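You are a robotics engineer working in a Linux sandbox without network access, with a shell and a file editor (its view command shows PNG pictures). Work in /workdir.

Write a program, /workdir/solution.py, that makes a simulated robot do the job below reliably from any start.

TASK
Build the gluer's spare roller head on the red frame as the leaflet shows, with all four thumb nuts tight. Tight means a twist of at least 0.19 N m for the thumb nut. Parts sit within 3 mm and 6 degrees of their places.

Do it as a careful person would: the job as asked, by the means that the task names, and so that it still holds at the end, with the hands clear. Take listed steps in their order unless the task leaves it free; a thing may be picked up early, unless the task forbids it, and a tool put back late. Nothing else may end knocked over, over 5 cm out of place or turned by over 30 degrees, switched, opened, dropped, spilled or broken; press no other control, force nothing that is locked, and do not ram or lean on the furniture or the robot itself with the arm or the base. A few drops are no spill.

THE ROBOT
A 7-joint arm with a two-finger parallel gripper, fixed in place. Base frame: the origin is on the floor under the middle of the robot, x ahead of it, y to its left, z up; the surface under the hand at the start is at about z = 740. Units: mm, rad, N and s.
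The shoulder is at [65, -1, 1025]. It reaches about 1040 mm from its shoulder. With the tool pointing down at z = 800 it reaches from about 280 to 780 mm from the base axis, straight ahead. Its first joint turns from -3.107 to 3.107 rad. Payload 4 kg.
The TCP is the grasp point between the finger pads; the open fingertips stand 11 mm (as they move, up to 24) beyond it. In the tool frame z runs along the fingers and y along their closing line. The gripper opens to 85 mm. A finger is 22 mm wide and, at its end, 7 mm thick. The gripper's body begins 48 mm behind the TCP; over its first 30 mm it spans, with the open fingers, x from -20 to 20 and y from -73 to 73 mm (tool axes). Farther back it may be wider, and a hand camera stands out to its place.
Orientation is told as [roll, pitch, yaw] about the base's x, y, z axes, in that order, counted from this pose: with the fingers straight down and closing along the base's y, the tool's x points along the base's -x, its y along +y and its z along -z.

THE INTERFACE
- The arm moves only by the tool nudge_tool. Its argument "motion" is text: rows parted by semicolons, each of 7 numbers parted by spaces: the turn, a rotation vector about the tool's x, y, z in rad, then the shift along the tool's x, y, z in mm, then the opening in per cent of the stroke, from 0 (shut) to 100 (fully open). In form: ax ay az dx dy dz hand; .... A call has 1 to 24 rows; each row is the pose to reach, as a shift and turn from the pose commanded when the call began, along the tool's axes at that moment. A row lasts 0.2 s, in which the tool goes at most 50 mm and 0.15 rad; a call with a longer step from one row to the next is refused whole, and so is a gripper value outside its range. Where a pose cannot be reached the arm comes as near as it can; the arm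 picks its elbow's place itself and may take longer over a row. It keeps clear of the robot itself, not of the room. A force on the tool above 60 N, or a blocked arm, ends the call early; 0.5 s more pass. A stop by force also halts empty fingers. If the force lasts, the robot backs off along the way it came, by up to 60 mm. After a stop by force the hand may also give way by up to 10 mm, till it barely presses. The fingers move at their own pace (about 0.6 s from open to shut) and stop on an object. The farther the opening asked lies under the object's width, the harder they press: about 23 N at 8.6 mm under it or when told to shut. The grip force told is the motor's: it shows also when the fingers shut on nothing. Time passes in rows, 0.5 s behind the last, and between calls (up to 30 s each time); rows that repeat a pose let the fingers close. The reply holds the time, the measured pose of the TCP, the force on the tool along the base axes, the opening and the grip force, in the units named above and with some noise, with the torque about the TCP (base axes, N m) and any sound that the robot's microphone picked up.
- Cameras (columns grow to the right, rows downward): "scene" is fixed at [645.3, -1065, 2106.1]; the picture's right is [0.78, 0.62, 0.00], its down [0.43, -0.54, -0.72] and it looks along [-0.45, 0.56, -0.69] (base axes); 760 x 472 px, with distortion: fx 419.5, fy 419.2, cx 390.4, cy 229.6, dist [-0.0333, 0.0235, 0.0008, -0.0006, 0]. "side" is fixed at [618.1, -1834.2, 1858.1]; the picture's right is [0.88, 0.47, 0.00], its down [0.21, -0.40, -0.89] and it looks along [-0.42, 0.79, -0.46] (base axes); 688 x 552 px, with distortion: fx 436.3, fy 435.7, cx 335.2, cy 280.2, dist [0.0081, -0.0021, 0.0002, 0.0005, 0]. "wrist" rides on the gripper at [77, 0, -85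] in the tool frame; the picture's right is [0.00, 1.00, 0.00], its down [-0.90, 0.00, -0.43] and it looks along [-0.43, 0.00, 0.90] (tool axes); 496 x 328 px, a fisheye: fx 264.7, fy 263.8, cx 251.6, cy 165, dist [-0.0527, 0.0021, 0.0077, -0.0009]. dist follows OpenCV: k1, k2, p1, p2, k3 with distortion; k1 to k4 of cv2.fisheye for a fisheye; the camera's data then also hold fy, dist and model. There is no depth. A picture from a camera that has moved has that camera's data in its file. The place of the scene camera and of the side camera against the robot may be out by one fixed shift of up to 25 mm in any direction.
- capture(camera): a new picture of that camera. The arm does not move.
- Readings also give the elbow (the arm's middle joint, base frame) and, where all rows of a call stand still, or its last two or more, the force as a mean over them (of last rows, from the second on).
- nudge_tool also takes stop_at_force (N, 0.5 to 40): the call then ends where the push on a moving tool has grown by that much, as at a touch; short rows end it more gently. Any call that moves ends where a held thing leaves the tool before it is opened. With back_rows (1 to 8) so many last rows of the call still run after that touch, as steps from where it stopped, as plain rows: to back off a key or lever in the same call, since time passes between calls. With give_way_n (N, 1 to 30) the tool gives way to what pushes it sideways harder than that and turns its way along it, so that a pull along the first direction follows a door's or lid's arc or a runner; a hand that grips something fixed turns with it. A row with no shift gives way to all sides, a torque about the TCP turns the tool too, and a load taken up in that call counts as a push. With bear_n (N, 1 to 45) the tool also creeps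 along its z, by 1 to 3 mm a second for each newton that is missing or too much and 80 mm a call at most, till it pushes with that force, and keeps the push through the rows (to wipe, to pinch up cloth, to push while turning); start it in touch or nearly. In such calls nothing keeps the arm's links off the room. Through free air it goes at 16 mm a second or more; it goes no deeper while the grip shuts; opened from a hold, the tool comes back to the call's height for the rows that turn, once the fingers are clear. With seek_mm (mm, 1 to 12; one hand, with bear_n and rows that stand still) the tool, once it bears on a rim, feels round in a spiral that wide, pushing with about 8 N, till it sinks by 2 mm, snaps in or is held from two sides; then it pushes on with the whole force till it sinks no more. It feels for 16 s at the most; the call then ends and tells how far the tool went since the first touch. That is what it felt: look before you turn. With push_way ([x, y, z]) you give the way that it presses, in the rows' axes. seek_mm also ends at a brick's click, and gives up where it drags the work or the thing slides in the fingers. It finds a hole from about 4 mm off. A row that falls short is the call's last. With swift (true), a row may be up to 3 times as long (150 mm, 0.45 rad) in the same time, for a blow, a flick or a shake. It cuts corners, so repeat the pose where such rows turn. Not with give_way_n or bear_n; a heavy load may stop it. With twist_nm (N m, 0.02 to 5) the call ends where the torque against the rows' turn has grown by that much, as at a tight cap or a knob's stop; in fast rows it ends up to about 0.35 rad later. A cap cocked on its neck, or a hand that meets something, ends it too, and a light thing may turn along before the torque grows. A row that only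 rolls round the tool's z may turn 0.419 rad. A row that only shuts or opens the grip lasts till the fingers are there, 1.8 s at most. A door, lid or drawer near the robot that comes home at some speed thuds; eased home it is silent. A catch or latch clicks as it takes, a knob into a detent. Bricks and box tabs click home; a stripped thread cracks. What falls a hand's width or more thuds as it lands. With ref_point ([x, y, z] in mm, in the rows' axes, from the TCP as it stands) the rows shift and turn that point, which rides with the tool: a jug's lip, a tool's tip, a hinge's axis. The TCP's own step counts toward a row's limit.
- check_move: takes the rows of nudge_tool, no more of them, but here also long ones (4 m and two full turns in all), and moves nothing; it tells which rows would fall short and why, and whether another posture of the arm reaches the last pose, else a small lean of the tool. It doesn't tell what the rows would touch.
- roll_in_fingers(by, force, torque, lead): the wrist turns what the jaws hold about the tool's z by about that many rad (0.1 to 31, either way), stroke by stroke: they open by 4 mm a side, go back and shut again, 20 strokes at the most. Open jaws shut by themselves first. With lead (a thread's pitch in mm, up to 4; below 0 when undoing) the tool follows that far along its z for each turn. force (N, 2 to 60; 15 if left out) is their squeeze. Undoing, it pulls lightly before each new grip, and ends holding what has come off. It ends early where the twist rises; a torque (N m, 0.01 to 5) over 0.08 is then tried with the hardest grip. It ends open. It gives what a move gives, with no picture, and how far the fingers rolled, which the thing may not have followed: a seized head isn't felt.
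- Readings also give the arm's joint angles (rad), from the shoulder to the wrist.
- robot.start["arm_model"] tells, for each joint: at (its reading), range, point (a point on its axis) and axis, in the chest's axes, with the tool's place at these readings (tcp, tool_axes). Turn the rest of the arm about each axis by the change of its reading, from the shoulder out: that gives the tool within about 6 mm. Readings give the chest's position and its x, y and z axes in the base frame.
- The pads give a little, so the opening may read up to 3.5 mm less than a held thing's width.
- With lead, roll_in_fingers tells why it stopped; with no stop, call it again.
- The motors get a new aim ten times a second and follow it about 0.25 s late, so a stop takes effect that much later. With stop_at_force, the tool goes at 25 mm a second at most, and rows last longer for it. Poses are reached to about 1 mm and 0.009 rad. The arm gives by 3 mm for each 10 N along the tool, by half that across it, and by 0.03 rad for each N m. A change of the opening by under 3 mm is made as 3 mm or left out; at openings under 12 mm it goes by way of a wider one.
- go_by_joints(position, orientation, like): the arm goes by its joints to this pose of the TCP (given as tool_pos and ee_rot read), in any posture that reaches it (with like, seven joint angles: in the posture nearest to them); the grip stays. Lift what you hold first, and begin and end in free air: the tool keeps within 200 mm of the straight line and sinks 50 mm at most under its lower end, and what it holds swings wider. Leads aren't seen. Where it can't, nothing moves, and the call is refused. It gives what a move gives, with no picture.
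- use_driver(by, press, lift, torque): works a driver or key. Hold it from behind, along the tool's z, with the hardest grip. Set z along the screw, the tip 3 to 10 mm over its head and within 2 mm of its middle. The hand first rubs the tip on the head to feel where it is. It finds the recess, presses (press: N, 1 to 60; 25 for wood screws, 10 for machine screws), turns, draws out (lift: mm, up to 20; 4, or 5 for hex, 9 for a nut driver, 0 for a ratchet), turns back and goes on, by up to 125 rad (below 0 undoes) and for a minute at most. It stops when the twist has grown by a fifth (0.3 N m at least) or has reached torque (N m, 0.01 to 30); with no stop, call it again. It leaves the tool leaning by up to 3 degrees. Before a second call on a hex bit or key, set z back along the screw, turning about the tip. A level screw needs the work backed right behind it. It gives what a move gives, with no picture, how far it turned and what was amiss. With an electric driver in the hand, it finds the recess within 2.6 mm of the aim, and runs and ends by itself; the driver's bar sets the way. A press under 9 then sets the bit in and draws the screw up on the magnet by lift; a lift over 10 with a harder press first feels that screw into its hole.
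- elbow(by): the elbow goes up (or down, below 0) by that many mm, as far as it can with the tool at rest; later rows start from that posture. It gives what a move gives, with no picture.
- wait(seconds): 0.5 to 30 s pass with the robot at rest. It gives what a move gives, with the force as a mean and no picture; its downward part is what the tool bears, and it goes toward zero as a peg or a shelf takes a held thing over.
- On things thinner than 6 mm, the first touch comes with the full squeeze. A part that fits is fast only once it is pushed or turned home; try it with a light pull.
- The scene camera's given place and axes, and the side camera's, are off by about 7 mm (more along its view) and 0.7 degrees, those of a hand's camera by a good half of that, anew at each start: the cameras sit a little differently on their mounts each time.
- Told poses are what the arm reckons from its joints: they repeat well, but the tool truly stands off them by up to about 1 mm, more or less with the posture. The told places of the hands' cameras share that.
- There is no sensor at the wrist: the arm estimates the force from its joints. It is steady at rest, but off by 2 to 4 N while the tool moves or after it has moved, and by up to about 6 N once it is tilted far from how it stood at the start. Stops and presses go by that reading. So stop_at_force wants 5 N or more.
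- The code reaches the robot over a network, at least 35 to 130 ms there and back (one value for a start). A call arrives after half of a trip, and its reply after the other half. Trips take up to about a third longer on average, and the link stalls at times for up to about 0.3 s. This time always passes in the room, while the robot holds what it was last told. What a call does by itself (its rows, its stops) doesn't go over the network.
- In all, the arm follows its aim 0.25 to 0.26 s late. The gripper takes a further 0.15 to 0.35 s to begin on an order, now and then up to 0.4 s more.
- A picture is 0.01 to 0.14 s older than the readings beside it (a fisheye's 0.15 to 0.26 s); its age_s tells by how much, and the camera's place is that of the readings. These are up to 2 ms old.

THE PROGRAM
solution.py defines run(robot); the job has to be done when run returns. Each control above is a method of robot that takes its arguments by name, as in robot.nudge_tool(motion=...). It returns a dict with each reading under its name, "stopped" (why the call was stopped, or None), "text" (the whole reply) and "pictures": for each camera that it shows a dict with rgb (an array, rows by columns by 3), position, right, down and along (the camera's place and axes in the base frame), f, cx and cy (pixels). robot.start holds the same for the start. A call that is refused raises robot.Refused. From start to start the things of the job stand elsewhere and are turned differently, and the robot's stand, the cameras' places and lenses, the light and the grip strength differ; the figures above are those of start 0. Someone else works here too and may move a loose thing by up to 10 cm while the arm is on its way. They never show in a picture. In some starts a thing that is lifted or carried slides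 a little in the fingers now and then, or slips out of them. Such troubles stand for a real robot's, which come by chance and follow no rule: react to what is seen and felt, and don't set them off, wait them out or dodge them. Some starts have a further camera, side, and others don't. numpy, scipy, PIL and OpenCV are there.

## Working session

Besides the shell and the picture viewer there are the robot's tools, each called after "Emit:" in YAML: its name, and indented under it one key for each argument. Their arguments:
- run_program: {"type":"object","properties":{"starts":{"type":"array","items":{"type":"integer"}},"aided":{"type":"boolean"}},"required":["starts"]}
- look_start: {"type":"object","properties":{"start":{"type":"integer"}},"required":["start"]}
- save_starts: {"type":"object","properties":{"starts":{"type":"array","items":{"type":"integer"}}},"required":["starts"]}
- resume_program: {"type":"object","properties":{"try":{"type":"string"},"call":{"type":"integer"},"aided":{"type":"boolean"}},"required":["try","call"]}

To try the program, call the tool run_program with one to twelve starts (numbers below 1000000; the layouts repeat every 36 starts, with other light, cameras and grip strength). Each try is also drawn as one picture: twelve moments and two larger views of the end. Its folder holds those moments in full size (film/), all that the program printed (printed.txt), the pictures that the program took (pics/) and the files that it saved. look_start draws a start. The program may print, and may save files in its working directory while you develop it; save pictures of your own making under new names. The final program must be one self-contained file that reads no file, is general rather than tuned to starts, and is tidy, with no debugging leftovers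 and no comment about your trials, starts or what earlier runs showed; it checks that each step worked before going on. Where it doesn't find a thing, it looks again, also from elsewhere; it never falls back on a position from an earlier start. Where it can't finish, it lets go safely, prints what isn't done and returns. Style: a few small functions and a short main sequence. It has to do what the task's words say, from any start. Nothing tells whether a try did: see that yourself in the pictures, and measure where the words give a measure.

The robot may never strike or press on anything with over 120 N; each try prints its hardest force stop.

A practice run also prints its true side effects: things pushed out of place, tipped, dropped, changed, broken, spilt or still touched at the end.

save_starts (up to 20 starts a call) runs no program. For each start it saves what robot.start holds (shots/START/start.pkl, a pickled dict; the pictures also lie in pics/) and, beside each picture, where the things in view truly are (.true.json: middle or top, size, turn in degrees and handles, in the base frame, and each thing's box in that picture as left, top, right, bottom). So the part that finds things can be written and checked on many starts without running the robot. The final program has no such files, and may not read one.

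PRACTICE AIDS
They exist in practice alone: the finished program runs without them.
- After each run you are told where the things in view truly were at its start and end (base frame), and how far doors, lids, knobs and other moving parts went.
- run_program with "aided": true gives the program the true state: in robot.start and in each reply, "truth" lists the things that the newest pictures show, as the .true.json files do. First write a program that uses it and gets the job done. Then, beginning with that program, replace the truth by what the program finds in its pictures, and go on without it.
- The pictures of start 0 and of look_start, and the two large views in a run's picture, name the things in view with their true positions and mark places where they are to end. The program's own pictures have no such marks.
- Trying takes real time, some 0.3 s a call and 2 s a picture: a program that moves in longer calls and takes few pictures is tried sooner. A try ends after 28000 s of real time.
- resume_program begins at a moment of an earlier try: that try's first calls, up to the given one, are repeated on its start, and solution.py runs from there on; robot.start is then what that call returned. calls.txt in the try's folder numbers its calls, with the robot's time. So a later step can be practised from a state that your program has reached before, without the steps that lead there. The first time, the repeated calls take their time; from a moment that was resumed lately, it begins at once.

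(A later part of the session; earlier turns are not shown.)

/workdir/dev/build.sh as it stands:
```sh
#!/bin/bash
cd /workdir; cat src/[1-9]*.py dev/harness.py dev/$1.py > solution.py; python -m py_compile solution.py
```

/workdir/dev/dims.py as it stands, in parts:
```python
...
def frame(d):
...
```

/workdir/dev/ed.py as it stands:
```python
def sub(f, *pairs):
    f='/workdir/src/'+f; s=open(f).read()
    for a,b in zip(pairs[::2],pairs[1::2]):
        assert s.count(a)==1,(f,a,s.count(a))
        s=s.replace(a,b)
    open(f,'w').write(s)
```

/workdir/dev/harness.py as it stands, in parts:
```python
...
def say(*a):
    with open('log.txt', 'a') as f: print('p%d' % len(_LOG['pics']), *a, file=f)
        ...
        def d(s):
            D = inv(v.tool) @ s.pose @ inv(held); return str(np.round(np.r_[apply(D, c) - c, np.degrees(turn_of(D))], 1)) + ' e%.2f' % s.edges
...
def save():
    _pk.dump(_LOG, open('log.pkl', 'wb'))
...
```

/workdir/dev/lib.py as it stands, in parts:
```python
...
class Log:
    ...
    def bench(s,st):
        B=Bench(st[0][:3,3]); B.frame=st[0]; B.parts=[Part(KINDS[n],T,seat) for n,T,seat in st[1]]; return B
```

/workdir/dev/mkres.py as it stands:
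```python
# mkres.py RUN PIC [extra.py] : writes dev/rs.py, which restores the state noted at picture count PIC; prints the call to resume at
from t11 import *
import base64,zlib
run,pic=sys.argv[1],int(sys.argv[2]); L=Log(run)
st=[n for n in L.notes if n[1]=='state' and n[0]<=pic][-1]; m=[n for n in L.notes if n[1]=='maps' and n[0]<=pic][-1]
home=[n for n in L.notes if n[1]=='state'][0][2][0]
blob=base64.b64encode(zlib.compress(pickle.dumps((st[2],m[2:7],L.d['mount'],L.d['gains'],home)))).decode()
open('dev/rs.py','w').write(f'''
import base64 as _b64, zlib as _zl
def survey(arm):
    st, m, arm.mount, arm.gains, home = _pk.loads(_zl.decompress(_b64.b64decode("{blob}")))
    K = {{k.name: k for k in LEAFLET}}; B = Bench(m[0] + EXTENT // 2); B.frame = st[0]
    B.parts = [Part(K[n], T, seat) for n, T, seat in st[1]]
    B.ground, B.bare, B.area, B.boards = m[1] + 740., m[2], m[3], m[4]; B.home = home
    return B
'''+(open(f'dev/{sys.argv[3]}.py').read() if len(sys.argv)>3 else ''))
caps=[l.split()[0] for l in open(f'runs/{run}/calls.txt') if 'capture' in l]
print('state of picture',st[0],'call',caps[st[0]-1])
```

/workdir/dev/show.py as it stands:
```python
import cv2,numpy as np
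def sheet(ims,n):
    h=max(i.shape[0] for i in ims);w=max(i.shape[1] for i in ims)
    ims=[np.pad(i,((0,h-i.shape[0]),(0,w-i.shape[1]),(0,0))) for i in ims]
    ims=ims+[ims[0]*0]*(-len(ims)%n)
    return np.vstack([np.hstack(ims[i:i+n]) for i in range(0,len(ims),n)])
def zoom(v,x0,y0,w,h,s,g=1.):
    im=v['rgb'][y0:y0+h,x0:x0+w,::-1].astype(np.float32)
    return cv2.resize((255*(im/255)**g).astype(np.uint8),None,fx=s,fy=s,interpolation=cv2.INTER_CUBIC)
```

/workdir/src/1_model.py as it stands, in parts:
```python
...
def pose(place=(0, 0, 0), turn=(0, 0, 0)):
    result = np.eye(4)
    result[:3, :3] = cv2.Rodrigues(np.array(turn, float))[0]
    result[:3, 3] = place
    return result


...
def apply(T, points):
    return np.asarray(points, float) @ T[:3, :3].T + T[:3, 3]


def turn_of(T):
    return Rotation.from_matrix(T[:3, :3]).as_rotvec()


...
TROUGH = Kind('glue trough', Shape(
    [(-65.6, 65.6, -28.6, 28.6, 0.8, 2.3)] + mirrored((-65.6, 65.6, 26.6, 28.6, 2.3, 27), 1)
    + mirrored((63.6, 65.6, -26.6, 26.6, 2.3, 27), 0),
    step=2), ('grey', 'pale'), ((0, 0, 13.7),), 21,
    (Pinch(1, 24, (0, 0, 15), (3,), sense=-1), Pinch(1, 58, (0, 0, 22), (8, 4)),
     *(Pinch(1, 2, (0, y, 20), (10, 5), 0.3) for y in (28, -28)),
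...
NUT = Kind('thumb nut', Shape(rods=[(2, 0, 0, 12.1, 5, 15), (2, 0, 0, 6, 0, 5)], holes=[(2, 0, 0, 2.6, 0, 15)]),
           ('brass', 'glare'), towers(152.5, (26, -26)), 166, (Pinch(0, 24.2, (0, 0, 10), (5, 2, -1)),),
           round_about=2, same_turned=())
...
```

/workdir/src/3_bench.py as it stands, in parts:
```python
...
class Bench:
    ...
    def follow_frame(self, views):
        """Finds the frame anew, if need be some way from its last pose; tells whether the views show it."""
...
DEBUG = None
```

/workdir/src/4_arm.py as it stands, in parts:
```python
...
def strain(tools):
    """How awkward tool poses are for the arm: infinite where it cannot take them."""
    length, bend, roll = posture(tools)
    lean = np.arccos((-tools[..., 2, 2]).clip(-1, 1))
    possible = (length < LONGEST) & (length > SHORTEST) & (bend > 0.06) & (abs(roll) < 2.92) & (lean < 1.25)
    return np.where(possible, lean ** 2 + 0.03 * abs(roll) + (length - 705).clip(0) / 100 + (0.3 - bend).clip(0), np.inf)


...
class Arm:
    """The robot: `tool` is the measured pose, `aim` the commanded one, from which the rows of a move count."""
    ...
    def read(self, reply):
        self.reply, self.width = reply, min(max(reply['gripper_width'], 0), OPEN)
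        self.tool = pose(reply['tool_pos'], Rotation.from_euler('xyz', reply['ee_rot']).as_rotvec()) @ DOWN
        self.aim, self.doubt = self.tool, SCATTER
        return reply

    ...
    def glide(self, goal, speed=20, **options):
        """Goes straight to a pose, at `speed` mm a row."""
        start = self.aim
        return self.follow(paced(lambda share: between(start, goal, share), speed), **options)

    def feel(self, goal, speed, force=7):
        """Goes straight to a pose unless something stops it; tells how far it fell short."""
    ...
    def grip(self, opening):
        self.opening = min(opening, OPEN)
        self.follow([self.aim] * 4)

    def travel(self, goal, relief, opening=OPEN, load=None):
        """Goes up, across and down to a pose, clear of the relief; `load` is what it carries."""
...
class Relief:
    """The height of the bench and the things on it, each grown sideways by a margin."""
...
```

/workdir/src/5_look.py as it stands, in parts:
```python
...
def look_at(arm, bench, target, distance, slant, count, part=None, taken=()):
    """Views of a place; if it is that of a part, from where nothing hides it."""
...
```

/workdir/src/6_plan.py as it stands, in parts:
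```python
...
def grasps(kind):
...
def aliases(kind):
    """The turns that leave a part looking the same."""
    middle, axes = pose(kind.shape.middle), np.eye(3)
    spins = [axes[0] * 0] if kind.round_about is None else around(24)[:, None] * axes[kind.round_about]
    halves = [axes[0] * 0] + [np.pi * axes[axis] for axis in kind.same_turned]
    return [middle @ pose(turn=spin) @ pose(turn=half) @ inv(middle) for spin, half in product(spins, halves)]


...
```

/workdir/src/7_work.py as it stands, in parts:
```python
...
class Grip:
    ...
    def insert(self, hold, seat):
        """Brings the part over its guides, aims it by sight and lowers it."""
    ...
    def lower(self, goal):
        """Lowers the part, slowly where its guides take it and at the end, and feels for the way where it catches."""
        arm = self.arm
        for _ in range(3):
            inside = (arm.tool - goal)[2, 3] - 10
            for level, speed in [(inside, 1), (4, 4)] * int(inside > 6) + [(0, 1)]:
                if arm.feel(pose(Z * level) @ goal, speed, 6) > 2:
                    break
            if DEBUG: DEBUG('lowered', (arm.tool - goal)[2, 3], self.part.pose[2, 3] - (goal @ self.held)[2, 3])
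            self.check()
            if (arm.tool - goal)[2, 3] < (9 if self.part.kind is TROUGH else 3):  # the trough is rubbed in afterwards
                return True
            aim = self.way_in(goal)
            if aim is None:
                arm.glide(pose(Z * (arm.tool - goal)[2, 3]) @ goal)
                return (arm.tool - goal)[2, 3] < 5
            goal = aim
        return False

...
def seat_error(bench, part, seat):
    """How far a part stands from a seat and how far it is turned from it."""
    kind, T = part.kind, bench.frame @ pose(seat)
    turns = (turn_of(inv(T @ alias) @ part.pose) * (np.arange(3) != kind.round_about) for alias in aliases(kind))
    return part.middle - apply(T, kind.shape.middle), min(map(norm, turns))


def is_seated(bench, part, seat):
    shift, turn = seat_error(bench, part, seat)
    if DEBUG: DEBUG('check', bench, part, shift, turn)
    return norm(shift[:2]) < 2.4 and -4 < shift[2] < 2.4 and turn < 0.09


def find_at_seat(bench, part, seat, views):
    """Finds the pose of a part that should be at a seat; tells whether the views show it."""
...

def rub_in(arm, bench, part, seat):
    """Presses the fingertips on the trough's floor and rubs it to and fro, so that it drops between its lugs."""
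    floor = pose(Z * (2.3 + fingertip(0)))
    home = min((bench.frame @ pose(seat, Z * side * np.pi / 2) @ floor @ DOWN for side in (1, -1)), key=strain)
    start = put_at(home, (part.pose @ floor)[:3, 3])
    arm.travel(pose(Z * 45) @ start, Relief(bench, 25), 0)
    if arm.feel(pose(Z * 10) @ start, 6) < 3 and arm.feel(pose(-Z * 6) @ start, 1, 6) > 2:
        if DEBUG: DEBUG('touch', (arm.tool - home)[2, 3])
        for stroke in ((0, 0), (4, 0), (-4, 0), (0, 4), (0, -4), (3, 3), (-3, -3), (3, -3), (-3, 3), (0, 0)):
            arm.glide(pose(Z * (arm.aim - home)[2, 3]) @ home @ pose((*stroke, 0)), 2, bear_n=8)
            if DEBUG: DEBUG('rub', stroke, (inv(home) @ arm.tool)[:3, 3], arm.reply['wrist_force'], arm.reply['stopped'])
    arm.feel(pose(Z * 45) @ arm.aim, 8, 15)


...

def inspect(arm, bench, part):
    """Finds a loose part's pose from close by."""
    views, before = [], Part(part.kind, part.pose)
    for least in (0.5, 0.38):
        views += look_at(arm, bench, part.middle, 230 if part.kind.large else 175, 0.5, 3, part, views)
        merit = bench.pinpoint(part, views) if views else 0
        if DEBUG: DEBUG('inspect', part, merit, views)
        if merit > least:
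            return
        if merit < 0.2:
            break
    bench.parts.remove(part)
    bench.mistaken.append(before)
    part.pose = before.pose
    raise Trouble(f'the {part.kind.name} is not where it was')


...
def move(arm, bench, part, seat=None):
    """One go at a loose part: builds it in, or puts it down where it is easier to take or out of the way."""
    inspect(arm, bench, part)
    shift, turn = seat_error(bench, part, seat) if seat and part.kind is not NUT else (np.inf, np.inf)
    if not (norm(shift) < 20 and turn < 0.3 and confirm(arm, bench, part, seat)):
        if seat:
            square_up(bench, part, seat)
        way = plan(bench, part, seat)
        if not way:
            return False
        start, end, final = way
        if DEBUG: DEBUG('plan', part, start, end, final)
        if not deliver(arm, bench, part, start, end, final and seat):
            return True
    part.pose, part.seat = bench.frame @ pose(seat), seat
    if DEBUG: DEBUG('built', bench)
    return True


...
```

```bash
cd /workdir; wc -l runs/026_start5/log.txt; cut -c1-170 runs/026_start5/log.txt | head -190
```

```text
530 runs/026_start5/log.txt
p0 state missing [] 99 MB 0 cpu
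p0 OFFSET (0, 0, 0)
p3 == glue trough [813. 194. 763.] tilt 0 merit 0.80 t 96.0
p3 plan w2 o16 lean10 c0.0 > w2 o16 lean10 c0.4 at [521. 282. 739.] tip [65. -1.  7.] False
p3 grip 1.0 2.6 33.3
p4 hand [ 0.2  0.2  0.   0.   0.  -0. ] e0.59
p7 == glue trough [522. 282. 754.] tilt 0 merit 0.78 t 150.5
p7 plan w24 o10 lean0 c0.2 > w24 o10 lean0 c0.5 at [420. 381. 754.] tip [ 0.  0. 12.] True
p7 grip 0.27 29.7 0.0
p8 hand [ 0.1 -0.5 -0.   0.  -0.  -0. ] e0.71
p8 frame [-0.  -0.4 -0.1 -0.1] e0.60 l1320
p9 hand [ 0.   0.1 -0.   0.  -0.  -0. ] e0.62
p9 frame [ 0.1 -0.   0.   0. ] e0.51 l2772
p9 settled [-0.14 -0.13  0.97] [-0.11 -0.    0.2 ] 0.24
p9 lowered 3.17 12.27
p9 touch 5.92
p9 rub (0, 0) [ 0.95  0.22 -5.82] [-2.0, -0.1, 5.9] None
p9 rub (4, 0) [ 1.86  0.44 -5.62] [0.9, -3.6, 7.4] None
p9 rub (-4, 0) [ 1.65  0.23 -5.72] [-4.4, 1.6, 8.9] None
p9 rub (0, 4) [ 0.28  2.26 -6.12] [-6.1, -1.6, 8.9] None
p9 rub (0, -4) [-0.75  0.48 -6.12] [-0.1, 4.3, 6.9] None
p9 rub (3, 3) [-0.62  0.62 -6.12] [0.1, -1.0, 8.0] None
p9 rub (-3, -3) [-0.75  0.48 -6.12] [1.5, 2.4, 8.5] None
p9 rub (3, -3) [ 0.51 -4.24 -6.02] [3.1, 0.3, 7.3] None
p9 rub (-3, 3) [-0.23 -1.56 -6.02] [-4.1, -2.2, 7.9] None
p9 rub (0, 0) [-0.46 -0.08 -6.22] [-5.1, -2.8, 8.5] None
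p11 frame [-0.1  0.4  0.1  0.1] e0.58 l7081
p11 check shift 3.0 tilt 4.5 [-0.2 -0.6  2.9] e0.77 l2861
p14 == glue trough [420. 381. 772.] tilt 6 merit 0.63 t 279.3
p14 touch 5.83
p14 rub (0, 0) [ 1.77  0.44 -5.73] [-1.3, 1.6, 4.2] None
p14 rub (4, 0) [ 1.76  0.58 -5.73] [0.4, -1.0, 7.8] None
p14 rub (-4, 0) [ 1.13  0.64 -5.93] [-3.8, 3.8, 7.7] None
p14 rub (0, 4) [-0.36  0.97 -6.13] [-7.7, 0.3, 9.7] None
p14 rub (0, -4) [-1.69 -0.11 -6.03] [-0.2, 4.9, 5.9] None
p14 rub (3, 3) [-1.27  0.32 -5.93] [-0.6, -0.9, 8.5] None
p14 rub (-3, -3) [-1.69 -0.25 -6.33] [2.2, 3.0, 6.4] None
p14 rub (3, -3) [ 1.05 -3.6  -5.83] [2.0, -0.2, 7.9] None
p14 rub (-3, 3) [ 0.8  -1.13 -5.83] [-5.0, -1.6, 8.4] None
p14 rub (0, 0) [ 0.65 -0.71 -5.93] [-4.9, -1.5, 8.5] None
p16 frame [-0.1  0.3  0.   0. ] e0.57 l7968
p16 check shift 3.1 tilt 6.6 [-0.2 -0.2  3.1] e0.80 l2924
p16 plan w24 o10 lean0 c0.5 > w24 o10 lean0 c0.5 at [420. 381. 754.] tip [ 0.  0. 12.] True
p16 grip 0.28 29.0 0.2
p17 hand [ 0.1 -0.5 -0.   0.  -0.  -0. ] e0.41
p17 frame [ 0.2 -0.3 -0.1  0. ] e0.57 l1339
p18 hand [ 0.1  0.  -0.   0.  -0.  -0. ] e0.38 SLID [-2.  -0.4 10.3  0.1 -4.6 -0. ] e0.51
p18 frame [-0.2 -0.3  0.2 -0. ] e0.48 l2827
p19 hand [ 0.  0. -0.  0.  0. -0.] e0.50
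p19 frame [-0.1  0.2  0.   0. ] e0.56 l2640
p19 settled [ 0.14  0.25 -0.64] [ 0.16 -0.15  0.25] 0.24
p19 lowered -0.54 10.89
p19 touch 8.0
p19 rub (0, 0) [ 0.17  0.28 -7.7 ] [-0.8, 0.9, 3.7] None
p19 rub (4, 0) [ 0.53  0.21 -7.6 ] [0.7, -3.7, 7.7] None
p19 rub (-4, 0) [ 0.24  0.21 -7.7 ] [-1.8, 0.2, 8.8] None
p19 rub (0, 4) [ 0.01  1.83 -7.7 ] [-4.7, -3.3, 9.6] None
p19 rub (0, -4) [-0.34  1.19 -7.7 ] [1.5, 2.2, 6.7] None
p19 rub (3, 3) [-0.06  1.48 -7.6 ] [1.7, -1.9, 8.8] None
p19 rub (-3, -3) [-0.03 -0.64 -7.6 ] [2.6, 3.6, 7.6] None
p19 rub (3, -3) [ 0.92 -2.68 -7.6 ] [4.9, 1.5, 8.5] None
p19 rub (-3, 3) [ 0.28 -2.2  -7.8 ] [-3.5, -0.3, 10.2] None
p19 rub (0, 0) [-0.6  -0.37 -7.7 ] [-3.6, -0.3, 6.9] None
p21 frame [ 0.1  0.1 -0.1 -0.1] e0.58 l7559
p21 check shift 5.2 tilt 4.2 [-0.8  2.4  4.6] e0.68 l2885
p24 == glue trough [424. 380. 773.] tilt 6 merit 0.66 t 454.8
p24 touch 7.88
p24 rub (0, 0) [-2.2   1.73 -7.68] [2.7, -1.2, 7.0] None
p24 rub (4, 0) [ 3.62 -0.02 -7.58] [1.8, -1.7, 7.3] None
p24 rub (-4, 0) [ 2.14 -0.26 -7.88] [-2.8, 3.1, 7.5] None
p24 rub (0, 4) [-0.65  2.04 -7.78] [-5.0, -1.2, 8.8] None
p24 rub (0, -4) [-1.68 -0.45 -7.78] [1.5, 3.4, 6.6] None
p24 rub (3, 3) [-1.26 -0.16 -7.68] [0.3, -4.4, 9.8] None
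p24 rub (-3, -3) [-1.54 -0.31 -7.78] [1.5, -0.1, 6.5] None
p24 rub (3, -3) [ 2.25 -3.3  -7.78] [4.3, 0.1, 8.3] None
p24 rub (-3, 3) [ 0.66 -0.77 -7.68] [-4.4, -1.1, 7.9] None
p24 rub (0, 0) [-0.14  0.7  -7.78] [-3.2, -1.2, 8.2] None
p26 frame [ 0.   0.1 -0.   0. ] e0.61 l7421
p26 check shift 6.8 tilt 7.7 [-2.   3.2  5.7] e0.73 l3053
p26 plan w24 o10 lean0 c0.4 > w24 o10 lean0 c0.5 at [420. 381. 754.] tip [ 0.  0. 12.] True
p26 grip 0.76 30.0 0.1
p27 hand [ 0.1  0.7  0.  -0.  -0.   0. ] e0.32 SLID [ 2.3 -0.2 10.6 -0.1  5.1  0.1] e0.45
p27 frame [ 0.  -0.2 -0.   0. ] e0.52 l1546
p28 hand [-0.  0. -0. -0.  0.  0.] e0.43
p28 frame [0.  0.2 0.2 0.1] e0.46 l3097
p28 settled [0.18 0.13 0.37] [ 0.15  0.04 -0.02] 0.23
p28 lowered 0.27 12.06
p28 touch 5.86
p28 rub (0, 0) [ 0.6   0.15 -5.76] [-2.8, -1.3, 6.2] None
p28 rub (4, 0) [ 0.88  0.16 -5.56] [0.2, -4.9, 8.4] None
p28 rub (-4, 0) [ 0.67  0.08 -5.76] [-3.3, -0.4, 7.9] None
p28 rub (0, 4) [ 0.07  2.05 -5.66] [-4.4, -2.2, 9.5] None
p28 rub (0, -4) [-0.13  0.99 -5.66] [1.9, 3.6, 6.7] None
p28 rub (3, 3) [-0.13  1.41 -5.56] [1.7, -1.4, 8.4] None
p28 rub (-3, -3) [-0.45 -0.5  -5.76] [1.5, 4.0, 7.6] None
p28 rub (3, -3) [-0.13 -3.04 -5.76] [3.8, 0.1, 8.5] None
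p28 rub (-3, 3) [-0.14 -2.62 -5.76] [-4.2, -2.7, 8.1] None
p28 rub (0, 0) [ 0.03  0.14 -5.76] [-3.8, -3.7, 8.2] None
p30 frame [-0.3 -0.  -0.1 -0.2] e0.61 l7238
p30 check shift 5.8 tilt 0.4 [0.2 2.  5.5] e0.57 l3017
p33 == glue trough [422. 378. 770.] tilt 3 merit 0.65 t 631.2
p33 touch 6.19
p33 rub (0, 0) [-2.33 -0.12 -6.09] [0.2, -3.0, 8.0] None
p33 rub (4, 0) [ 4.45  0.96 -5.19] [2.2, -2.4, 7.4] None
p33 rub (-4, 0) [ 3.95  0.88 -5.29] [-4.4, 3.9, 9.1] None
p33 rub (0, 4) [-1.37  2.3  -5.69] [-6.6, 1.5, 8.4] None
p33 rub (0, -4) [-2.4  -0.19 -5.89] [1.7, 3.8, 8.6] None
p33 rub (3, 3) [-0.42  0.12 -6.19] [2.4, -1.2, 7.1] None
p33 rub (-3, -3) [-0.63 -0.38 -6.19] [2.8, 1.7, 8.2] None
p33 rub (3, -3) [ 1.12 -4.03 -5.69] [3.5, 0.4, 6.6] None
p33 rub (-3, 3) [ 0.38 -1.36 -5.69] [-3.0, -1.0, 7.2] None
p33 rub (0, 0) [ 0.   -0.02 -5.69] [-5.2, -2.4, 10.8] None
p35 frame [0.2 0.2 0.1 0.1] e0.58 l7856
p35 check shift 5.1 tilt 7.5 [0.4 3.7 3.4] e0.82 l2894
p35 plan w24 o10 lean0 c0.5 > w24 o10 lean0 c0.5 at [420. 381. 754.] tip [ 0.  0. 12.] True
p35 grip 0.66 30.0 0.0
p36 hand [-0.6  0.6  0.  -0.  -0.   0. ] e0.53
p36 frame [ 0.1 -0.4 -0.2 -0. ] e0.59 l1304
p37 hand [ 0. -0.  0. -0. -0.  0.] e0.38
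p37 frame [-0.1 -0.3  0.2  0.1] e0.51 l2722
p37 settled [-0.19  0.21 -0.59] [-0.11 -0.    0.28] 0.26
p37 lowered 3.01 10.43
p37 touch 5.62
p37 rub (0, 0) [ 0.25  0.33 -5.62] [-0.8, -1.8, 4.6] None
p37 rub (4, 0) [ 1.3   0.7  -5.42] [0.6, -3.7, 7.5] None
p37 rub (-4, 0) [ 0.88  0.7  -5.62] [-3.2, 1.6, 9.1] None
p37 rub (0, 4) [-0.14  2.66 -5.82] [-4.9, -0.1, 7.9] None
p37 rub (0, -4) [-1.08 -0.75 -5.92] [2.2, 4.4, 7.7] None
p37 rub (3, 3) [-0.81 -0.32 -5.82] [0.2, -3.0, 8.1] None
p37 rub (-3, -3) [-0.87 -0.67 -5.92] [1.5, 0.7, 8.4] None
p37 rub (3, -3) [ 0.94 -3.55 -5.52] [4.1, 0.7, 6.7] None
p37 rub (-3, 3) [ 0.77 -1.57 -5.52] [-4.6, -2.7, 9.4] None
p37 rub (0, 0) [-0.05  1.03 -5.52] [-4.2, -0.8, 7.7] None
p39 frame [ 0.   0.6 -0.  -0. ] e0.56 l7548
p39 check shift 3.9 tilt 7.1 [-0.2  2.2  3.2] e0.77 l2832
p42 == glue trough [422. 379. 771.] tilt 8 merit 0.64 t 811.7
p42 touch 5.96
p42 rub (0, 0) [-0.67  0.41 -5.96] [-1.5, 0.4, 5.3] None
p42 rub (4, 0) [ 1.3   1.14 -5.56] [2.0, -2.3, 7.1] None
p42 rub (-4, 0) [ 1.09  0.79 -5.66] [0.3, 2.8, 6.2] None
p42 rub (0, 4) [ 0.94  1.49 -5.66] [-5.1, -1.0, 8.9] None
p42 rub (0, -4) [-0.81  0.12 -5.86] [0.1, 3.9, 8.4] None
p42 rub (3, 3) [-0.67  0.27 -5.86] [0.5, -1.9, 8.0] None
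p42 rub (-3, -3) [-0.87 -0.09 -5.86] [1.6, 2.8, 8.0] None
p42 rub (3, -3) [ 0.59 -3.32 -5.66] [3.2, 2.1, 7.6] None
p42 rub (-3, 3) [ 0.14 -1.49 -5.66] [-5.0, -1.0, 8.7] None
p42 rub (0, 0) [-0.02 -0.22 -5.86] [-4.8, -1.5, 9.6] None
p44 frame [ 0.1 -0.  -0.  -0. ] e0.57 l7216
p44 check shift 4.5 tilt 8.1 [-0.3  2.3  3.8] e0.74 l2884
p44 plan w24 o10 lean0 c0.5 > w24 o10 lean0 c0.5 at [420. 381. 754.] tip [ 0.  0. 12.] True
p44 grip 0.64 29.7 0.1
p45 hand [ 0.1  0.6  0.  -0.  -0.   0. ] e0.50
p45 frame [ 0.1 -0.5 -0.2 -0.1] e0.62 l1361
p46 hand [ 0.1  0.1  0.  -0.  -0.   0. ] e0.36
p46 frame [-0.   0.4  0.2  0.2] e0.53 l2728
p46 settled [0.25 0.61 0.79] [ 0.12 -0.   -0.13] 0.24
p46 lowered 3.99 11.9
p46 touch 8.05
p46 rub (0, 0) [-0.23  0.96 -7.85] [2.0, 1.2, 3.8] None
p46 rub (4, 0) [ 1.47  0.99 -7.75] [2.6, -2.5, 8.0] None
p46 rub (-4, 0) [ 0.76  0.98 -7.85] [-0.8, 3.3, 8.1] None
p46 rub (0, 4) [ 0.48  1.4  -7.85] [-4.5, 1.0, 8.3] None
p46 rub (0, -4) [-1.26 -0.68 -7.65] [-0.7, 4.3, 8.4] None
p46 rub (3, 3) [-0.91 -0.6  -7.55] [0.0, -3.0, 9.1] None
p46 rub (-3, -3) [-1.33 -0.89 -7.65] [0.5, 1.6, 7.7] None
p46 rub (3, -3) [ 1.39 -2.83 -7.85] [2.8, 0.1, 7.3] None
p46 rub (-3, 3) [-0.85  0.46 -7.65] [-3.6, -0.2, 6.2] None
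p46 rub (0, 0) [-0.57  0.46 -7.55] [-1.9, -0.6, 8.7] None
p48 frame [ 0.   0.2 -0.1  0. ] e0.62 l7473
p48 check shift 6.1 tilt 3.8 [-0.6  2.5  5.5] e0.70 l3047
p51 == glue trough [423. 379. 773.] tilt 7 merit 0.64 t 980.5
p51 touch 8.18
p51 rub (0, 0) [-1.88  0.82 -7.98] [2.6, -2.0, 8.0] None
p51 rub (4, 0) [ 4.92 -0.21 -7.58] [1.5, -3.5, 8.0] None
p51 rub (-4, 0) [ 2.8   0.04 -8.08] [-3.0, 2.1, 8.7] None
p51 rub (0, 4) [-1.33  1.82 -7.78] [-4.8, 0.2, 9.4] None
p51 rub (0, -4) [-2.22 -0.1  -7.98] [0.4, 1.9, 7.5] None
p51 rub (3, 3) [-1.74  0.54 -7.78] [1.6, -4.7, 8.3] None
p51 rub (-3, -3) [ 0.13 -1.27 -7.98] [2.7, 0.4, 5.8] None
p51 rub (3, -3) [ 1.56 -2.1  -7.78] [3.3, -1.0, 8.8] None
p51 rub (-3, 3) [ 0.26 -0.56 -7.98] [-4.4, -0.6, 6.5] None
p51 rub (0, 0) [-0.39  0.63 -7.78] [-4.9, -0.7, 8.1] None
p53 frame [-0.1 -0.   0.2 -0. ] e0.57 l7858
p53 check shift 6.5 tilt 7.2 [-0.6  3.1  5.7] e0.78 l2909
p53 plan w24 o10 lean0 c0.4 > w24 o10 lean0 c0.5 at [420. 381. 754.] tip [ 0.  0. 12.] True
p53 grip 0.53 30.4 0.1
p54 hand [ 0.1  0.5  0.  -0.  -0.   0. ] e0.49
p54 frame [ 0.3 -0.1 -0.2  0. ] e0.58 l1296
p55 hand [ 0. -0. -0. -0.  0.  0.] e0.39
p55 frame [-0.5 -0.3  0.2 -0. ] e0.53 l2696
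```

```bash
cd /workdir && cat > dev/t30.py <<'E'
from lib import *
np.set_printoptions(precision=3,suppress=True,linewidth=200)
for r in sys.argv[1:]:
    L=Log(r); R=[(n[0],)+n[2] for n in L.notes if n[1]=='reckon']
    m=np.array([x[1] for x in R]); c=np.array([x[2] for x in R]); d=np.array([x[3] for x in R]); s=np.array([x[4] for x in R])
    big=d>5
    print(r,len(R),'big',big.sum(),'resets big',(c[big]>22).sum(),'small',(c[~big]>22).sum())
    ok=big&(c<22); print('mean',m[ok].mean(0),'sd',m[ok].std(0),'chi',np.median(c[ok]))
    print('resets',m[big&(c>22)][:12], d[big&(c>22)][:12])
E
cd dev && python t30.py 026_start5; cd ..; grep settled runs/026_start5/log.txt | cut -c1-80; grep -n capture runs/026_start5/calls.txt | sed -n '16,32p'; head -3 runs/026_start5/calls.txt
```

```text
026_start5 1248 big 252 resets big 99 small 157
mean [ 0.004 -0.023  0.152 -0.     0.    -0.   ] sd [0.401 0.37  0.418 0.003 0.003 0.003] chi 4.821563075420412
resets [[ 1.334  0.104 -3.111 -0.003  0.008  0.004]
 [ 5.653  0.229 -0.1   -0.005  0.004 -0.008]
 [-0.755  4.479  0.    -0.007 -0.002  0.   ]
 [-2.488 -1.241  0.1    0.004  0.004 -0.001]
 [ 2.768 -4.564 -0.     0.012  0.003  0.001]
 [ 5.126  0.641 -0.2   -0.     0.012  0.003]
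 [-4.274 -2.678  0.1    0.007 -0.014  0.007]
 [-1.952 -0.604  0.5   -0.002 -0.    -0.   ]
 [ 3.799 -4.132  0.     0.014  0.004  0.003]
 [-0.336  5.189  0.    -0.009  0.003 -0.   ]
 [ 2.975  2.355 -0.    -0.009  0.    -0.001]
 [ 3.281 -5.196 -0.2    0.018  0.002 -0.007]] [57.745  5.879  6.268  5.119  8.048  5.793  5.628  5.436  7.746  5.831  5.357  6.905]
p9 settled [-0.14 -0.13  0.97] [-0.11 -0.    0.2 ] 0.24
p19 settled [ 0.14  0.25 -0.64] [ 0.16 -0.15  0.25] 0.24
p28 settled [0.18 0.13 0.37] [ 0.15  0.04 -0.02] 0.23
p37 settled [-0.19  0.21 -0.59] [-0.11 -0.    0.28] 0.26
p46 settled [0.25 0.61 0.79] [ 0.12 -0.   -0.13] 0.24
p55 settled [-0.02 -0.33  0.54] [-0.11 -0.    0.05] 0.25
p64 settled [-0.01  0.04 -0.46] [-0.06 -0.    0.06] 0.23
p74 settled [-0.13  0.22  0.48] [-0.19 -0.17  0.1 ] 0.23
p84 settled [ 0.07 -0.24 -0.17] [-0.21 -0.17 -0.18] 0.23
p93 settled [ 0.23  0.24 -0.29] [-0.05 -0.06 -0.32] 0.23
p102 settled [-0.04  0.29 -0.83] [ 0.06 -0.14 -0.1 ] 0.23
p111 settled [ 0.2  -0.08 -0.22] [-0.24  0.09  0.29] 0.25
p121 settled [-0.13  0.29 -0.25] [-0.14 -0.31  0.26] 0.26
p131 settled [-0.03  0.31  0.23] [ 0.05 -0.04 -0.2 ] 0.25
p141 settled [ 0.08  0.08 -0.59] [-0.01  0.14 -0.14] 0.25
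57:57 78.9 s capture
61:61 85.2 s capture
66:66 96.0 s capture
77:77 123.3 s capture
85:85 137.3 s capture
89:89 144.3 s capture
93:93 150.6 s capture
105:105 177.8 s capture
109:109 186.3 s capture
138:138 239.9 s capture
144:144 250.1 s capture
148:148 254.6 s capture
154:154 264.7 s capture
161:161 279.4 s capture
186:186 334.1 s capture
191:191 342.6 s capture
205:205 366.7 s capture
1 5.4 s nudge_tool
2 6.2 s nudge_tool
3 6.9 s nudge_tool
```

```bash
cd /workdir && python - <<'E'
import sys; sys.path.insert(0,'dev')
from ed import sub
s=open('src/7_work.py').read()
a=s.index('def rub_in('); b=s.index('def inspect(')
s=s[:a]+'''def is_near(bench, part, seat):
    shift, turn = seat_error(bench, part, seat)
    return norm(shift) < 20 and turn < 0.3


def ease_in(arm, bench, part, seat):
    """Slides the trough off the lugs it has caught on: toward its low side, where the other lugs stop it."""
    home, grasp = bench.frame @ pose(seat), grasps(TROUGH)[0]
    now = min((inv(home) @ part.pose @ alias for alias in aliases(TROUGH)), key=lambda T: norm(turn_of(T)))
    walls, slope = apply(now, Z * 20) - Z * 19, now[:2, 2]
    start = home @ pose(walls, Z * turn_of(now)[2])
    goal = home @ pose((*(20 * slope + (slope / (0.03, 0.07)).clip(-1, 1)), walls[2]))
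    tool = min((alias @ grasp.tool for alias in aliases(TROUGH)), key=lambda tool: strain(goal @ tool))
    if DEBUG: DEBUG('ease', walls, slope * 100, np.degrees(turn_of(now)[2]), (inv(home) @ goal)[:3, 3])
    arm.travel(pose(Z * 45) @ start @ tool, Relief(bench, 25), 10)
    if arm.feel(start @ tool, 5) < 3:
        arm.grip(grasp.pinch.width + 6)
        arm.glide(goal @ tool, 4)
        if DEBUG: DEBUG('eased', (inv(goal) @ arm.tool @ inv(tool))[:3, 3], arm.reply['wrist_force'], arm.width)
        arm.grip(10)
    arm.feel(pose(Z * 45) @ arm.aim, 8, 15)


def confirm(arm, bench, part, seat):
    """Tells whether a part that was left at a seat sits in it, or could be eased into it."""
    for tries in range(5):
        views = look_at(arm, bench, apply(bench.frame, seat + part.kind.shape.middle), 200, 0.4, 2, part)
        if not (bench.follow_frame(views) and find_at_seat(bench, part, seat, views)):
            return False
        if is_seated(bench, part, seat):
            return True
        if part.kind is not TROUGH or tries == 4 or not is_near(bench, part, seat):
            return False
        ease_in(arm, bench, part, seat)


'''+s[b:]
open('src/7_work.py','w').write(s)
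sub('7_work.py','''    shift, turn = seat_error(bench, part, seat) if seat and part.kind is not NUT else (np.inf, np.inf)
    if not (norm(shift) < 20 and turn < 0.3 and confirm(arm, bench, part, seat)):''','''    if not (seat and part.kind is not NUT and is_near(bench, part, seat) and confirm(arm, bench, part, seat)):''',
'the trough is rubbed in afterwards','the trough is eased in afterwards')
E
cat > dev/x9.py <<'E'
# displaces the seated trough by chosen offsets and eases it in
def run(robot):
    try:
        arm=Arm(robot); bench=survey(arm); DEBUG('state',bench); seat=TROUGH.seats[0]
        part=[p for p in bench.parts if p.kind is TROUGH][0]; part.pose=bench.frame@pose(seat)
        for off in [None,(2.5,0,0),(0,2.5,0),(-3,-3,0),(1,0,0.05),(-1,5,-0.05),(7,0,0)]:
            say('OFFSET',off)
            if off:
                home=bench.frame@pose(seat); tool=min((a@grasps(TROUGH)[0].tool for a in aliases(TROUGH)),key=lambda t:strain(home@t))
                arm.travel(pose(Z*45)@home@tool,Relief(bench,25),10); arm.feel(home@tool,5); arm.grip(30)
                arm.glide(pose(Z*12)@home@tool,4); g=home@pose((off[0],off[1],0),Z*off[2])@tool
                arm.glide(pose(Z*12)@g,4); arm.glide(pose(Z*8)@g,4); arm.grip(10); arm.feel(pose(Z*45)@g,8,15)
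            ok=confirm(arm,bench,part,seat); say('RESULT',ok)
            if not ok: break
    finally: save()
E
python dev/mkres.py 021_start5 15 x9; dev/build.sh rs
```

```text
state of picture 15 call 53
```

Emit:
resume_program:
  try: "026_start5"
  call: 144

```text
start 5: the program ran to its end; ended at 1059 s after 457 calls; force stops 0; side effects: none; picture: runs/027_start5/film.png
truly, at the start (base frame, mm): roller frame middle [420.0, 381.0, 823.0], turned -134.0 degrees; glue trough middle [812.0, 194.0, 762.0], turned -45.0 degrees; short bearing block middle [294.0, 480.0, 760.0], turned -111.0 degrees; tall bearing block middle [130.0, 590.0, 773.0], turned -72.0 degrees; keeper block middle [164.0, 449.0, 758.0], turned 148.0 degrees; green buffer middle [227.0, 493.0, 758.0], turned 41.0 degrees; bridge bar middle [108.0, 549.0, 763.0], turned 46.0 degrees; short bearing block middle [575.0, 186.0, 760.0], turned -45.0 degrees; tall bearing block middle [581.0, 71.0, 773.0], turned 173.0 degrees; keeper block middle [637.0, 6.0, 759.0], turned -140.0 degrees; green buffer middle [595.0, 141.0, 758.0], turned 69.0 degrees; bridge bar middle [527.0, 138.0, 763.0], turned 45.0 degrees; ribbed glue roller middle [278.0, 594.0, 775.0], turned -44.0 degrees; chrome roller middle [698.0, 182.0, 775.0], turned -45.0 degrees; brass feed plate middle [333.0, 710.0, 760.0], turned -42.0 degrees; stripper comb middle [753.0, 354.0, 753.0], turned -94.0 degrees
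truly, at the end (base frame, mm): roller frame middle [420.0, 381.0, 823.0], turned -134.0 degrees; glue trough middle [419.0, 381.0, 767.0], turned -134.0 degrees; short bearing block middle [294.0, 480.0, 760.0], turned -111.0 degrees; tall bearing block middle [130.0, 590.0, 773.0], turned -72.0 degrees; keeper block middle [164.0, 449.0, 758.0], turned 148.0 degrees; green buffer middle [227.0, 493.0, 758.0], turned 41.0 degrees; short bearing block middle [575.0, 186.0, 760.0], turned -45.0 degrees; tall bearing block middle [581.0, 71.0, 773.0], turned 173.0 degrees; keeper block middle [637.0, 6.0, 759.0], turned -140.0 degrees; green buffer middle [595.0, 141.0, 758.0], turned 69.0 degrees; bridge bar middle [527.0, 138.0, 763.0], turned 45.0 degrees; ribbed glue roller middle [278.0, 594.0, 775.0], turned -44.0 degrees; chrome roller middle [698.0, 182.0, 775.0], turned -45.0 degrees; brass feed plate middle [333.0, 710.0, 760.0], turned -42.0 degrees; stripper comb middle [753.0, 354.0, 753.0], turned -94.0 degrees; thumb nut middle [196.0, 588.0, 756.0], turned -42.0 degrees
```

```bash
cd /workdir; cut -c1-170 runs/027_start5/log.txt | grep -v frame | head -120
```

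```text
p0 state missing [] 99 MB 0 cpu
p0 OFFSET None
p2 check shift 2.2 tilt 6.1 [ 0.1 -0.3  2.2] e0.69 l2998
p2 ease [ 0.09 -0.94  3.18] [ -0.84 -10.57] -0.26 [-0.45 -3.11  3.18]
p2 eased [ 0.1   0.92 -0.1 ] [1.3, -2.3, 2.7] 29.7
p4 check shift 0.6 tilt 0.0 [-0.1 -0.6 -0.2] e0.63 l2964
p4 RESULT True
p4 OFFSET (2.5, 0, 0)
p6 check shift 4.7 tilt 4.2 [1.9 0.4 4.3] e0.68 l2838
p6 ease [1.82 0.83 5.24] [-1.97  7.14] 0.08 [-1.05  2.43  5.24]
p6 eased [-0.18 -0.61  0.16] [-0.4, 0.0, -0.6] 30.0
p8 check shift 2.9 tilt 4.6 [-0.5  0.5  2.8] e0.68 l2881
p8 ease [-0.58  0.95  3.83] [-0.56  7.96] -0.13 [-0.3   2.59  3.83]
p8 eased [ 0.04 -0.49 -0.04] [-0.3, 1.6, 0.3] 29.7
p10 check shift 0.4 tilt 1.8 [0.4 0.1 0. ] e0.75 l2870
p10 RESULT True
p10 OFFSET (0, 2.5, 0)
p12 check shift 5.7 tilt 6.8 [-0.5  2.2  5.3] e0.76 l2905
p12 ease [-0.32  1.46  6.26] [  3.73 -11.3 ] -0.18 [ 1.75 -3.26  6.26]
p12 eased [-0.86  0.83 -0.24] [0.1, 2.0, -0.1] 30.0
p14 check shift 2.8 tilt 6.0 [ 0.6 -0.1  2.7] e0.69 l3002
p14 ease [ 0.57 -0.77  3.7 ] [ -0.02 -10.48] -0.26 [-0.01 -3.1   3.7 ]
p14 eased [-0.03  0.91  0.05] [1.1, -1.3, 1.4] 30.0
p16 check shift 0.9 tilt 0.0 [ 0.5 -0.6  0.4] e0.67 l2975
p16 RESULT True
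p16 OFFSET (-3, -3, 0)
p18 check shift 4.9 tilt 6.6 [-0.8 -1.4  4.6] e0.69 l3019
p18 ease [-0.55 -0.78  5.54] [ 4.59 10.62] 0.14 [1.92 3.12 5.54]
p18 eased [ 0.34 -0.49 -0.64] [0.1, 1.1, -1.7] 30.0
p20 check shift 0.4 tilt 0.0 [-0.3  0.2 -0.1] e0.69 l2808
p20 RESULT True
p20 OFFSET (1, 0, 0.05)
p22 check shift 6.3 tilt 2.4 [0.9 0.3 6.2] e0.68 l2924
p22 ease [0.89 0.32 7.21] [-0. -0.] 2.41 [-0.   -0.    7.21]
p22 eased [ 0.39  0.19 -0.08] [1.2, -0.5, 1.4] 30.0
p24 check shift 3.9 tilt 4.7 [-0.1  0.6  3.8] e0.72 l2833
p24 ease [-0.33  0.16  4.8 ] [-3.88 -7.03] 0.96 [-1.78 -2.41  4.8 ]
p24 eased [ 0.95  0.44 -0.27] [1.1, -2.0, 0.1] 30.4
p26 check shift 0.6 tilt 0.0 [ 0.  -0.6  0.1] e0.68 l2854
p26 RESULT True
p26 OFFSET (-1, 5, -0.05)
p28 check shift 6.9 tilt 1.1 [-2.4  1.7  6.2] e0.40 l2961
p28 ease [-2.4   1.72  7.19] [0. 0.] -1.14 [0.   0.   7.19]
p28 eased [-0.54  0.73  0.02] [0.6, 0.0, -0.2] 30.0
p30 check shift 6.6 tilt 4.5 [-0.4  2.9  5.9] e0.72 l3038
p30 ease [-0.23  2.47  6.87] [ 3.25 -6.5 ] -1.75 [ 1.65 -2.23  6.87]
p30 eased [ 0.15  1.04 -0.35] [1.9, 0.5, 3.4] 29.7
p32 check shift 3.8 tilt 4.5 [0.9 1.7 3.3] e0.70 l2914
p32 ease [0.85 1.25 4.23] [-0.09 -7.86] 0.03 [-0.05 -2.57  4.23]
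p32 eased [0.44 0.12 0.23] [0.1, -0.6, 0.0] 30.4
p34 check shift 3.0 tilt 6.7 [-0.1  0.1  3. ] e0.81 l2905
p34 ease [-0.1  -0.56  3.93] [ -0.26 -11.6 ] 0.03 [-0.14 -3.32  3.93]
p34 eased [ 0.25  0.35 -0.38] [0.5, -1.5, 0.9] 29.7
p36 check shift 0.5 tilt 0.3 [-0.4 -0.2 -0.2] e0.69 l2976
p36 RESULT True
p36 OFFSET (7, 0, 0)
p38 check shift 6.6 tilt 6.8 [ 5.2 -0.3  4.1] e0.63 l3001
p38 ease [ 4.84 -0.91  5.06] [ -5.29 -10.56] -0.1 [-2.06 -3.11  5.06]
p38 eased [-0.15  0.12  0.52] [-0.9, 0.5, -0.4] 30.0
p40 check shift 3.3 tilt 5.4 [ 0.3 -0.5  3.3] e0.71 l3006
p40 ease [ 0.24 -1.05  4.23] [-0.28 -9.34] -0.05 [-0.15 -2.87  4.23]
p40 eased [ 0.57  0.42 -0.28] [0.0, -0.8, -0.4] 30.0
p42 check shift 3.2 tilt 7.1 [-0.3 -0.5  3.2] e0.77 l2855
p42 ease [-0.33 -1.27  4.11] [ -0.22 -12.4 ] 0.19 [-0.12 -3.48  4.11]
p42 eased [-0.4   1.26 -0.49] [0.1, -0.3, 0.1] 29.7
p44 check shift 3.3 tilt 6.8 [ 0.  -0.7  3.3] e0.75 l2927
p44 ease [ 0.02 -1.39  4.21] [ -0.47 -11.82] 0.7 [-0.25 -3.36  4.21]
p44 eased [ 0.39  0.6  -0.39] [0.2, 0.3, 0.4] 30.4
p46 check shift 0.8 tilt 0.1 [ 0.5 -0.6  0.2] e0.68 l2969
p46 RESULT True
```

```bash
cd /workdir && python dev/stat.py 021 2>&1 | cut -c1-200; grep -h -B12 "check" runs/021_start*/log.txt | awk '/==/{k=$3" "$4} /check/{print k, $0}' | awk '{z=$(NF-2); gsub(/\]/,"",z); if (z>1.0 || z<-1.5) print}' | cut -c1-120 | head -50
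```

```text
glue trough  w58  n 7 [-0.3  0.3  0.0  0.0  0.0  0.0] sd [0.6 0.2 0.0 0.0 0.0 0.0] e0.57 min0.47 slid3
glue trough  w24  n25 [-0.1  0.0  0.0  0.0  0.0  0.0] sd [0.3 0.4 0.0 0.0 0.0 0.0] e0.45 min0.24 slid16
short bearin w21  n10 [0.2 0.2 0.0 0.0 0.0 0.0] sd [0.5 0.2 0.0 0.0 0.0 0.0] e0.56 min0.51 slid0
ribbed glue  w47  n 5 [-0.3  0.3  0.0  0.0  0.0  0.0] sd [0.4 0.2 0.0 0.0 0.0 0.0] e0.45 min0.31 slid4
stripper com w4   n 5 [0.5 0.2 0.0 0.0 0.0 0.0] sd [0.4 0.2 0.0 0.0 0.0 0.0] e0.65 min0.55 slid1
feed plate   w4   n 5 [0.6 0.0 0.0 0.0 0.0 0.0] sd [0.5 0.2 0.0 0.0 0.0 0.0] e0.36 min0.30 slid5
tall bearing w21  n11 [0.2 0.3 0.0 0.0 0.0 0.0] sd [0.6 0.2 0.0 0.0 0.0 0.0] e0.55 min0.31 slid2
chrome rolle w36  n 5 [-0.2  0.3  0.0  0.0  0.0  0.0] sd [0.3 0.2 0.0 0.0 0.0 0.0] e0.45 min0.38 slid1
keeper block w21  n 9 [0.3 0.3 0.0 0.0 0.0 0.0] sd [0.8 0.2 0.0 0.0 0.0 0.0] e0.53 min0.41 slid1
green buffer w20  n 8 [-0.4  0.2  0.0  0.0  0.0  0.0] sd [0.6 0.1 0.0 0.0 0.0 0.0] e0.77 min0.67 slid0
bridge bar   w18  n 8 [-0.2  0.3  0.0  0.0  0.0  0.0] sd [0.5 0.2 0.0 0.0 0.0 0.0] e0.64 min0.59 slid2
thumb nut    w24  n18 [0.2 0.2 0.0 0.0 0.0 0.0] sd [0.5 0.1 0.0 0.0 0.0 0.0] e0.62 min0.49 slid2
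feed plate   w44  n 2 [-0.1 -0.4  0.0  0.0  0.0  0.0] sd [0.1 0.8 0.0 0.0 0.0 0.0] e0.45 min0.21 slid1
glue trough  w2   n 2 [-0.1  0.3  0.0  0.0  0.0  0.0] sd [0.2 0.1 0.0 0.0 0.0 0.0] e0.58 min0.52 slid1
short bearin w41  n 2 [0.3 0.4 0.0 0.0 0.0 0.0] sd [0.6 0.1 0.0 0.0 0.0 0.0] e0.62 min0.54 slid0
tall bearing w41  n 1 [0.2 0.0 0.0 0.0 0.0 0.0] sd [0.0 0.0 0.0 0.0 0.0 0.0] e0.65 min0.65 slid0
glue trough  8 . . . 7 . . . . 8 . 7 6 8 9 7 . . . . 8 . 8 | {'13': 14, '17': 14, '18': 14, '19': 28, '5': 28, '9': 14}
short bearin . . . 88 35 . . . . 88 | {'17': 1, '19': 15, '7': 1}
ribbed glue  . . . . . | {}
stripper com . 6 . . . | {'17': 1}
feed plate   . . . . . | {}
tall bearing . . . . . . . . 70 . . | {'7': 28}
chrome rolle . . . . . | {}
keeper block . . . . . . . . . | {}
green buffer . . . . 7 . . . | {'6': 1}
bridge bar   . . . . . . . . | {}
thumb nut    . 3 . . . . . . . 4 . . . . 2 . | {'10': 2, '6': 2, '7': 2}
glue trough  n42 [0.5 2.2 3.8 5.2] max [2.6 3.8 6.9 7.4] emin0.46
short bearin n10 [-0.2 -0.2  0.0  0.2] max [0.7 0.8 0.8 0.5] emin0.52
ribbed glue  n 5 [ 0.3 -0.4 -1.2  0.2] max [1.3 0.5 1.4 0.3] emin0.53
stripper com n 5 [ 0.1 -0.1  0.2  0.1] max [0.6 0.5 0.7 0.4] emin0.70
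feed plate   n 5 [0.6 0.2 0.6 0.3] max [0.8 0.5 0.8 0.6] emin0.71
tall bearing n10 [-0.2 -0.4 -0.2  0.2] max [0.8 0.5 0.5 1.0] emin0.54
chrome rolle n 5 [ 0.0 -0.1 -0.8  0.2] max [0.7 0.5 1.3 0.3] emin0.40
keeper block n 9 [-0.2 -0.2 -0.1  0.2] max [0.5 0.5 1.2 0.5] emin0.51
green buffer n 8 [-0.4 -0.3 -0.8  0.0] max [1.1 0.9 1.2 0.0] emin0.72
bridge bar   n 8 [-0.1  0.1  0.0  0.2] max [0.8 1.4 1.3 0.6] emin0.54
glue trough p26 check shift 2.9 tilt 5.0 [ 0.4 -0.2  2.9] e0.74 l2895
glue trough p29 check shift 3.8 tilt 5.5 [ 0.7 -0.1  3.7] e1.00 l0
glue trough p33 check shift 5.9 tilt 5.4 [1.6 1.5 5.5] e0.73 l2917
glue trough p36 check shift 6.7 tilt 5.9 [1.5 1.4 6.4] e1.00 l0
glue trough p41 check shift 4.1 tilt 5.5 [-0.   2.5  3.2] e0.74 l2898
glue trough p44 check shift 4.9 tilt 6.1 [0.1 2.5 4.2] e1.00 l0
ribbed glue p69 check shift 0.9 tilt 0.1 [ 0.6  0.5 -0.3] e0.53 l1426
stripper comb p76 check shift 0.6 tilt 0.1 [-0.4  0.5  0. ] e0.71 l2684
feed plate p83 check shift 0.7 tilt 0.1 [ 0.6 -0.3 -0. ] e0.77 l1722
tall bearing p90 check shift 0.7 tilt 1.0 [ 0.1 -0.4 -0.5] e0.54 l865
tall bearing p97 check shift 0.9 tilt 0.3 [-0.8  0.3 -0.4] e0.54 l846
chrome roller p105 check shift 1.3 tilt 0.2 [-0.1 -0.3 -1.3] e0.40 l1413
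keeper block p112 check shift 1.1 tilt 0.2 [-0.3 -0.5 -1. ] e0.55 l482
keeper block p119 check shift 1.2 tilt 0.4 [-0.5 -0.5 -0.9] e0.51 l482
green buffer p126 check shift 1.3 tilt 0.0 [-0.3 -0.3 -1.2] e0.76 l258
green buffer p133 check shift 1.8 tilt 0.0 [-1.1  0.9 -1.1] e0.72 l268
bridge bar p140 check shift 1.8 tilt 0.0 [-0.6  1.2 -1.3] e0.66 l747
bridge bar p147 check shift 1.6 tilt 0.1 [-0.8  1.4 -0.4] e0.66 l773
bridge bar p26 check shift 7.0 tilt 0.2 [1.6 2.2 6.5] e0.51 l3057
glue trough p29 check shift 6.8 tilt 6.1 [2.  3.4 5.5] e1.00 l0
glue trough p33 check shift 5.6 tilt 0.0 [1.9 2.1 4.8] e0.53 l2995
glue trough p36 check shift 6.8 tilt 6.2 [2.4 2.8 5.7] e1.00 l0
glue trough p40 check shift 5.3 tilt 5.0 [0.6 3.3 4.1] e0.59 l3004
glue trough p43 check shift 6.7 tilt 6.0 [0.7 3.6 5.7] e1.00 l0
glue trough p47 check shift 5.0 tilt 5.0 [0.6 2.7 4.1] e0.58 l3009
glue trough p50 check shift 6.5 tilt 6.0 [0.7 3.1 5.6] e1.00 l0
glue trough p54 check shift 7.5 tilt 0.8 [2.1 2.7 6.6] e0.52 l3055
glue trough p57 check shift 7.1 tilt 6.2 [2.4 3.7 5.6] e1.00 l0
ribbed glue p47 check shift 1.9 tilt 0.2 [-1.3 -0.5 -1.3] e0.57 l1444
tall bearing p72 check shift 0.7 tilt 0.3 [-0.4 -0.4 -0.3] e0.61 l942
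tall bearing p79 check shift 0.6 tilt 0.2 [-0.5  0.4 -0.2] e0.62 l893
chrome roller p86 check shift 0.8 tilt 0.0 [-0.7  0.1 -0.3] e0.52 l1403
keeper block p100 check shift 0.6 tilt 0.1 [-0.5 -0.3  0. ] e0.59 l544
green buffer p107 check shift 1.0 tilt 0.0 [-0.9 -0.5 -0.2] e0.89 l273
green buffer p114 check shift 0.9 tilt 0.0 [-0.5 -0.3 -0.7] e0.89 l265
bridge bar p128 check shift 0.6 tilt 0.6 [-0.4 -0.4 -0.2] e0.72 l743
glue trough p26 check shift 3.0 tilt 3.3 [ 0.5 -0.2  3. ] e0.71 l2999
glue trough p29 check shift 3.2 tilt 3.3 [ 0.7 -0.3  3.2] e1.00 l0
glue trough p33 check shift 2.5 tilt 3.0 [ 0.5 -0.1  2.5] e1.00 l0
glue trough p37 check shift 7.1 tilt 0.2 [-0.3 -1.6  6.9] e0.55 l3176
glue trough p40 check shift 4.7 tilt 6.4 [-0.6 -3.6  3.1] e1.00 l0
glue trough p29 check shift 0.3 tilt 1.5 [ 0.2  0.1 -0.2] e0.75 l2869
glue trough p37 check shift 0.5 tilt 0.3 [-0.2 -0.5 -0.1] e0.54 l728
short bearing p52 check shift 0.7 tilt 0.1 [ 0.3 -0.4 -0.4] e0.59 l711
ribbed glue p59 check shift 1.6 tilt 0.3 [ 1.  -0.4 -1.2] e0.53 l1452
tall bearing p97 check shift 0.4 tilt 0.0 [ 0.2 -0.3 -0. ] e0.64 l917
chrome roller p104 check shift 1.0 tilt 0.2 [ 0.5 -0.1 -0.8] e0.50 l1287
keeper block p111 check shift 0.9 tilt 0.5 [ 0.5  0.2 -0.7] e0.58 l483
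keeper block p26 check shift 3.5 tilt 2.7 [-0.8 -0.4  3.4] e0.63 l3039
glue trough p29 check shift 4.3 tilt 2.8 [-2.6 -0.1  3.4] e1.00 l0
```

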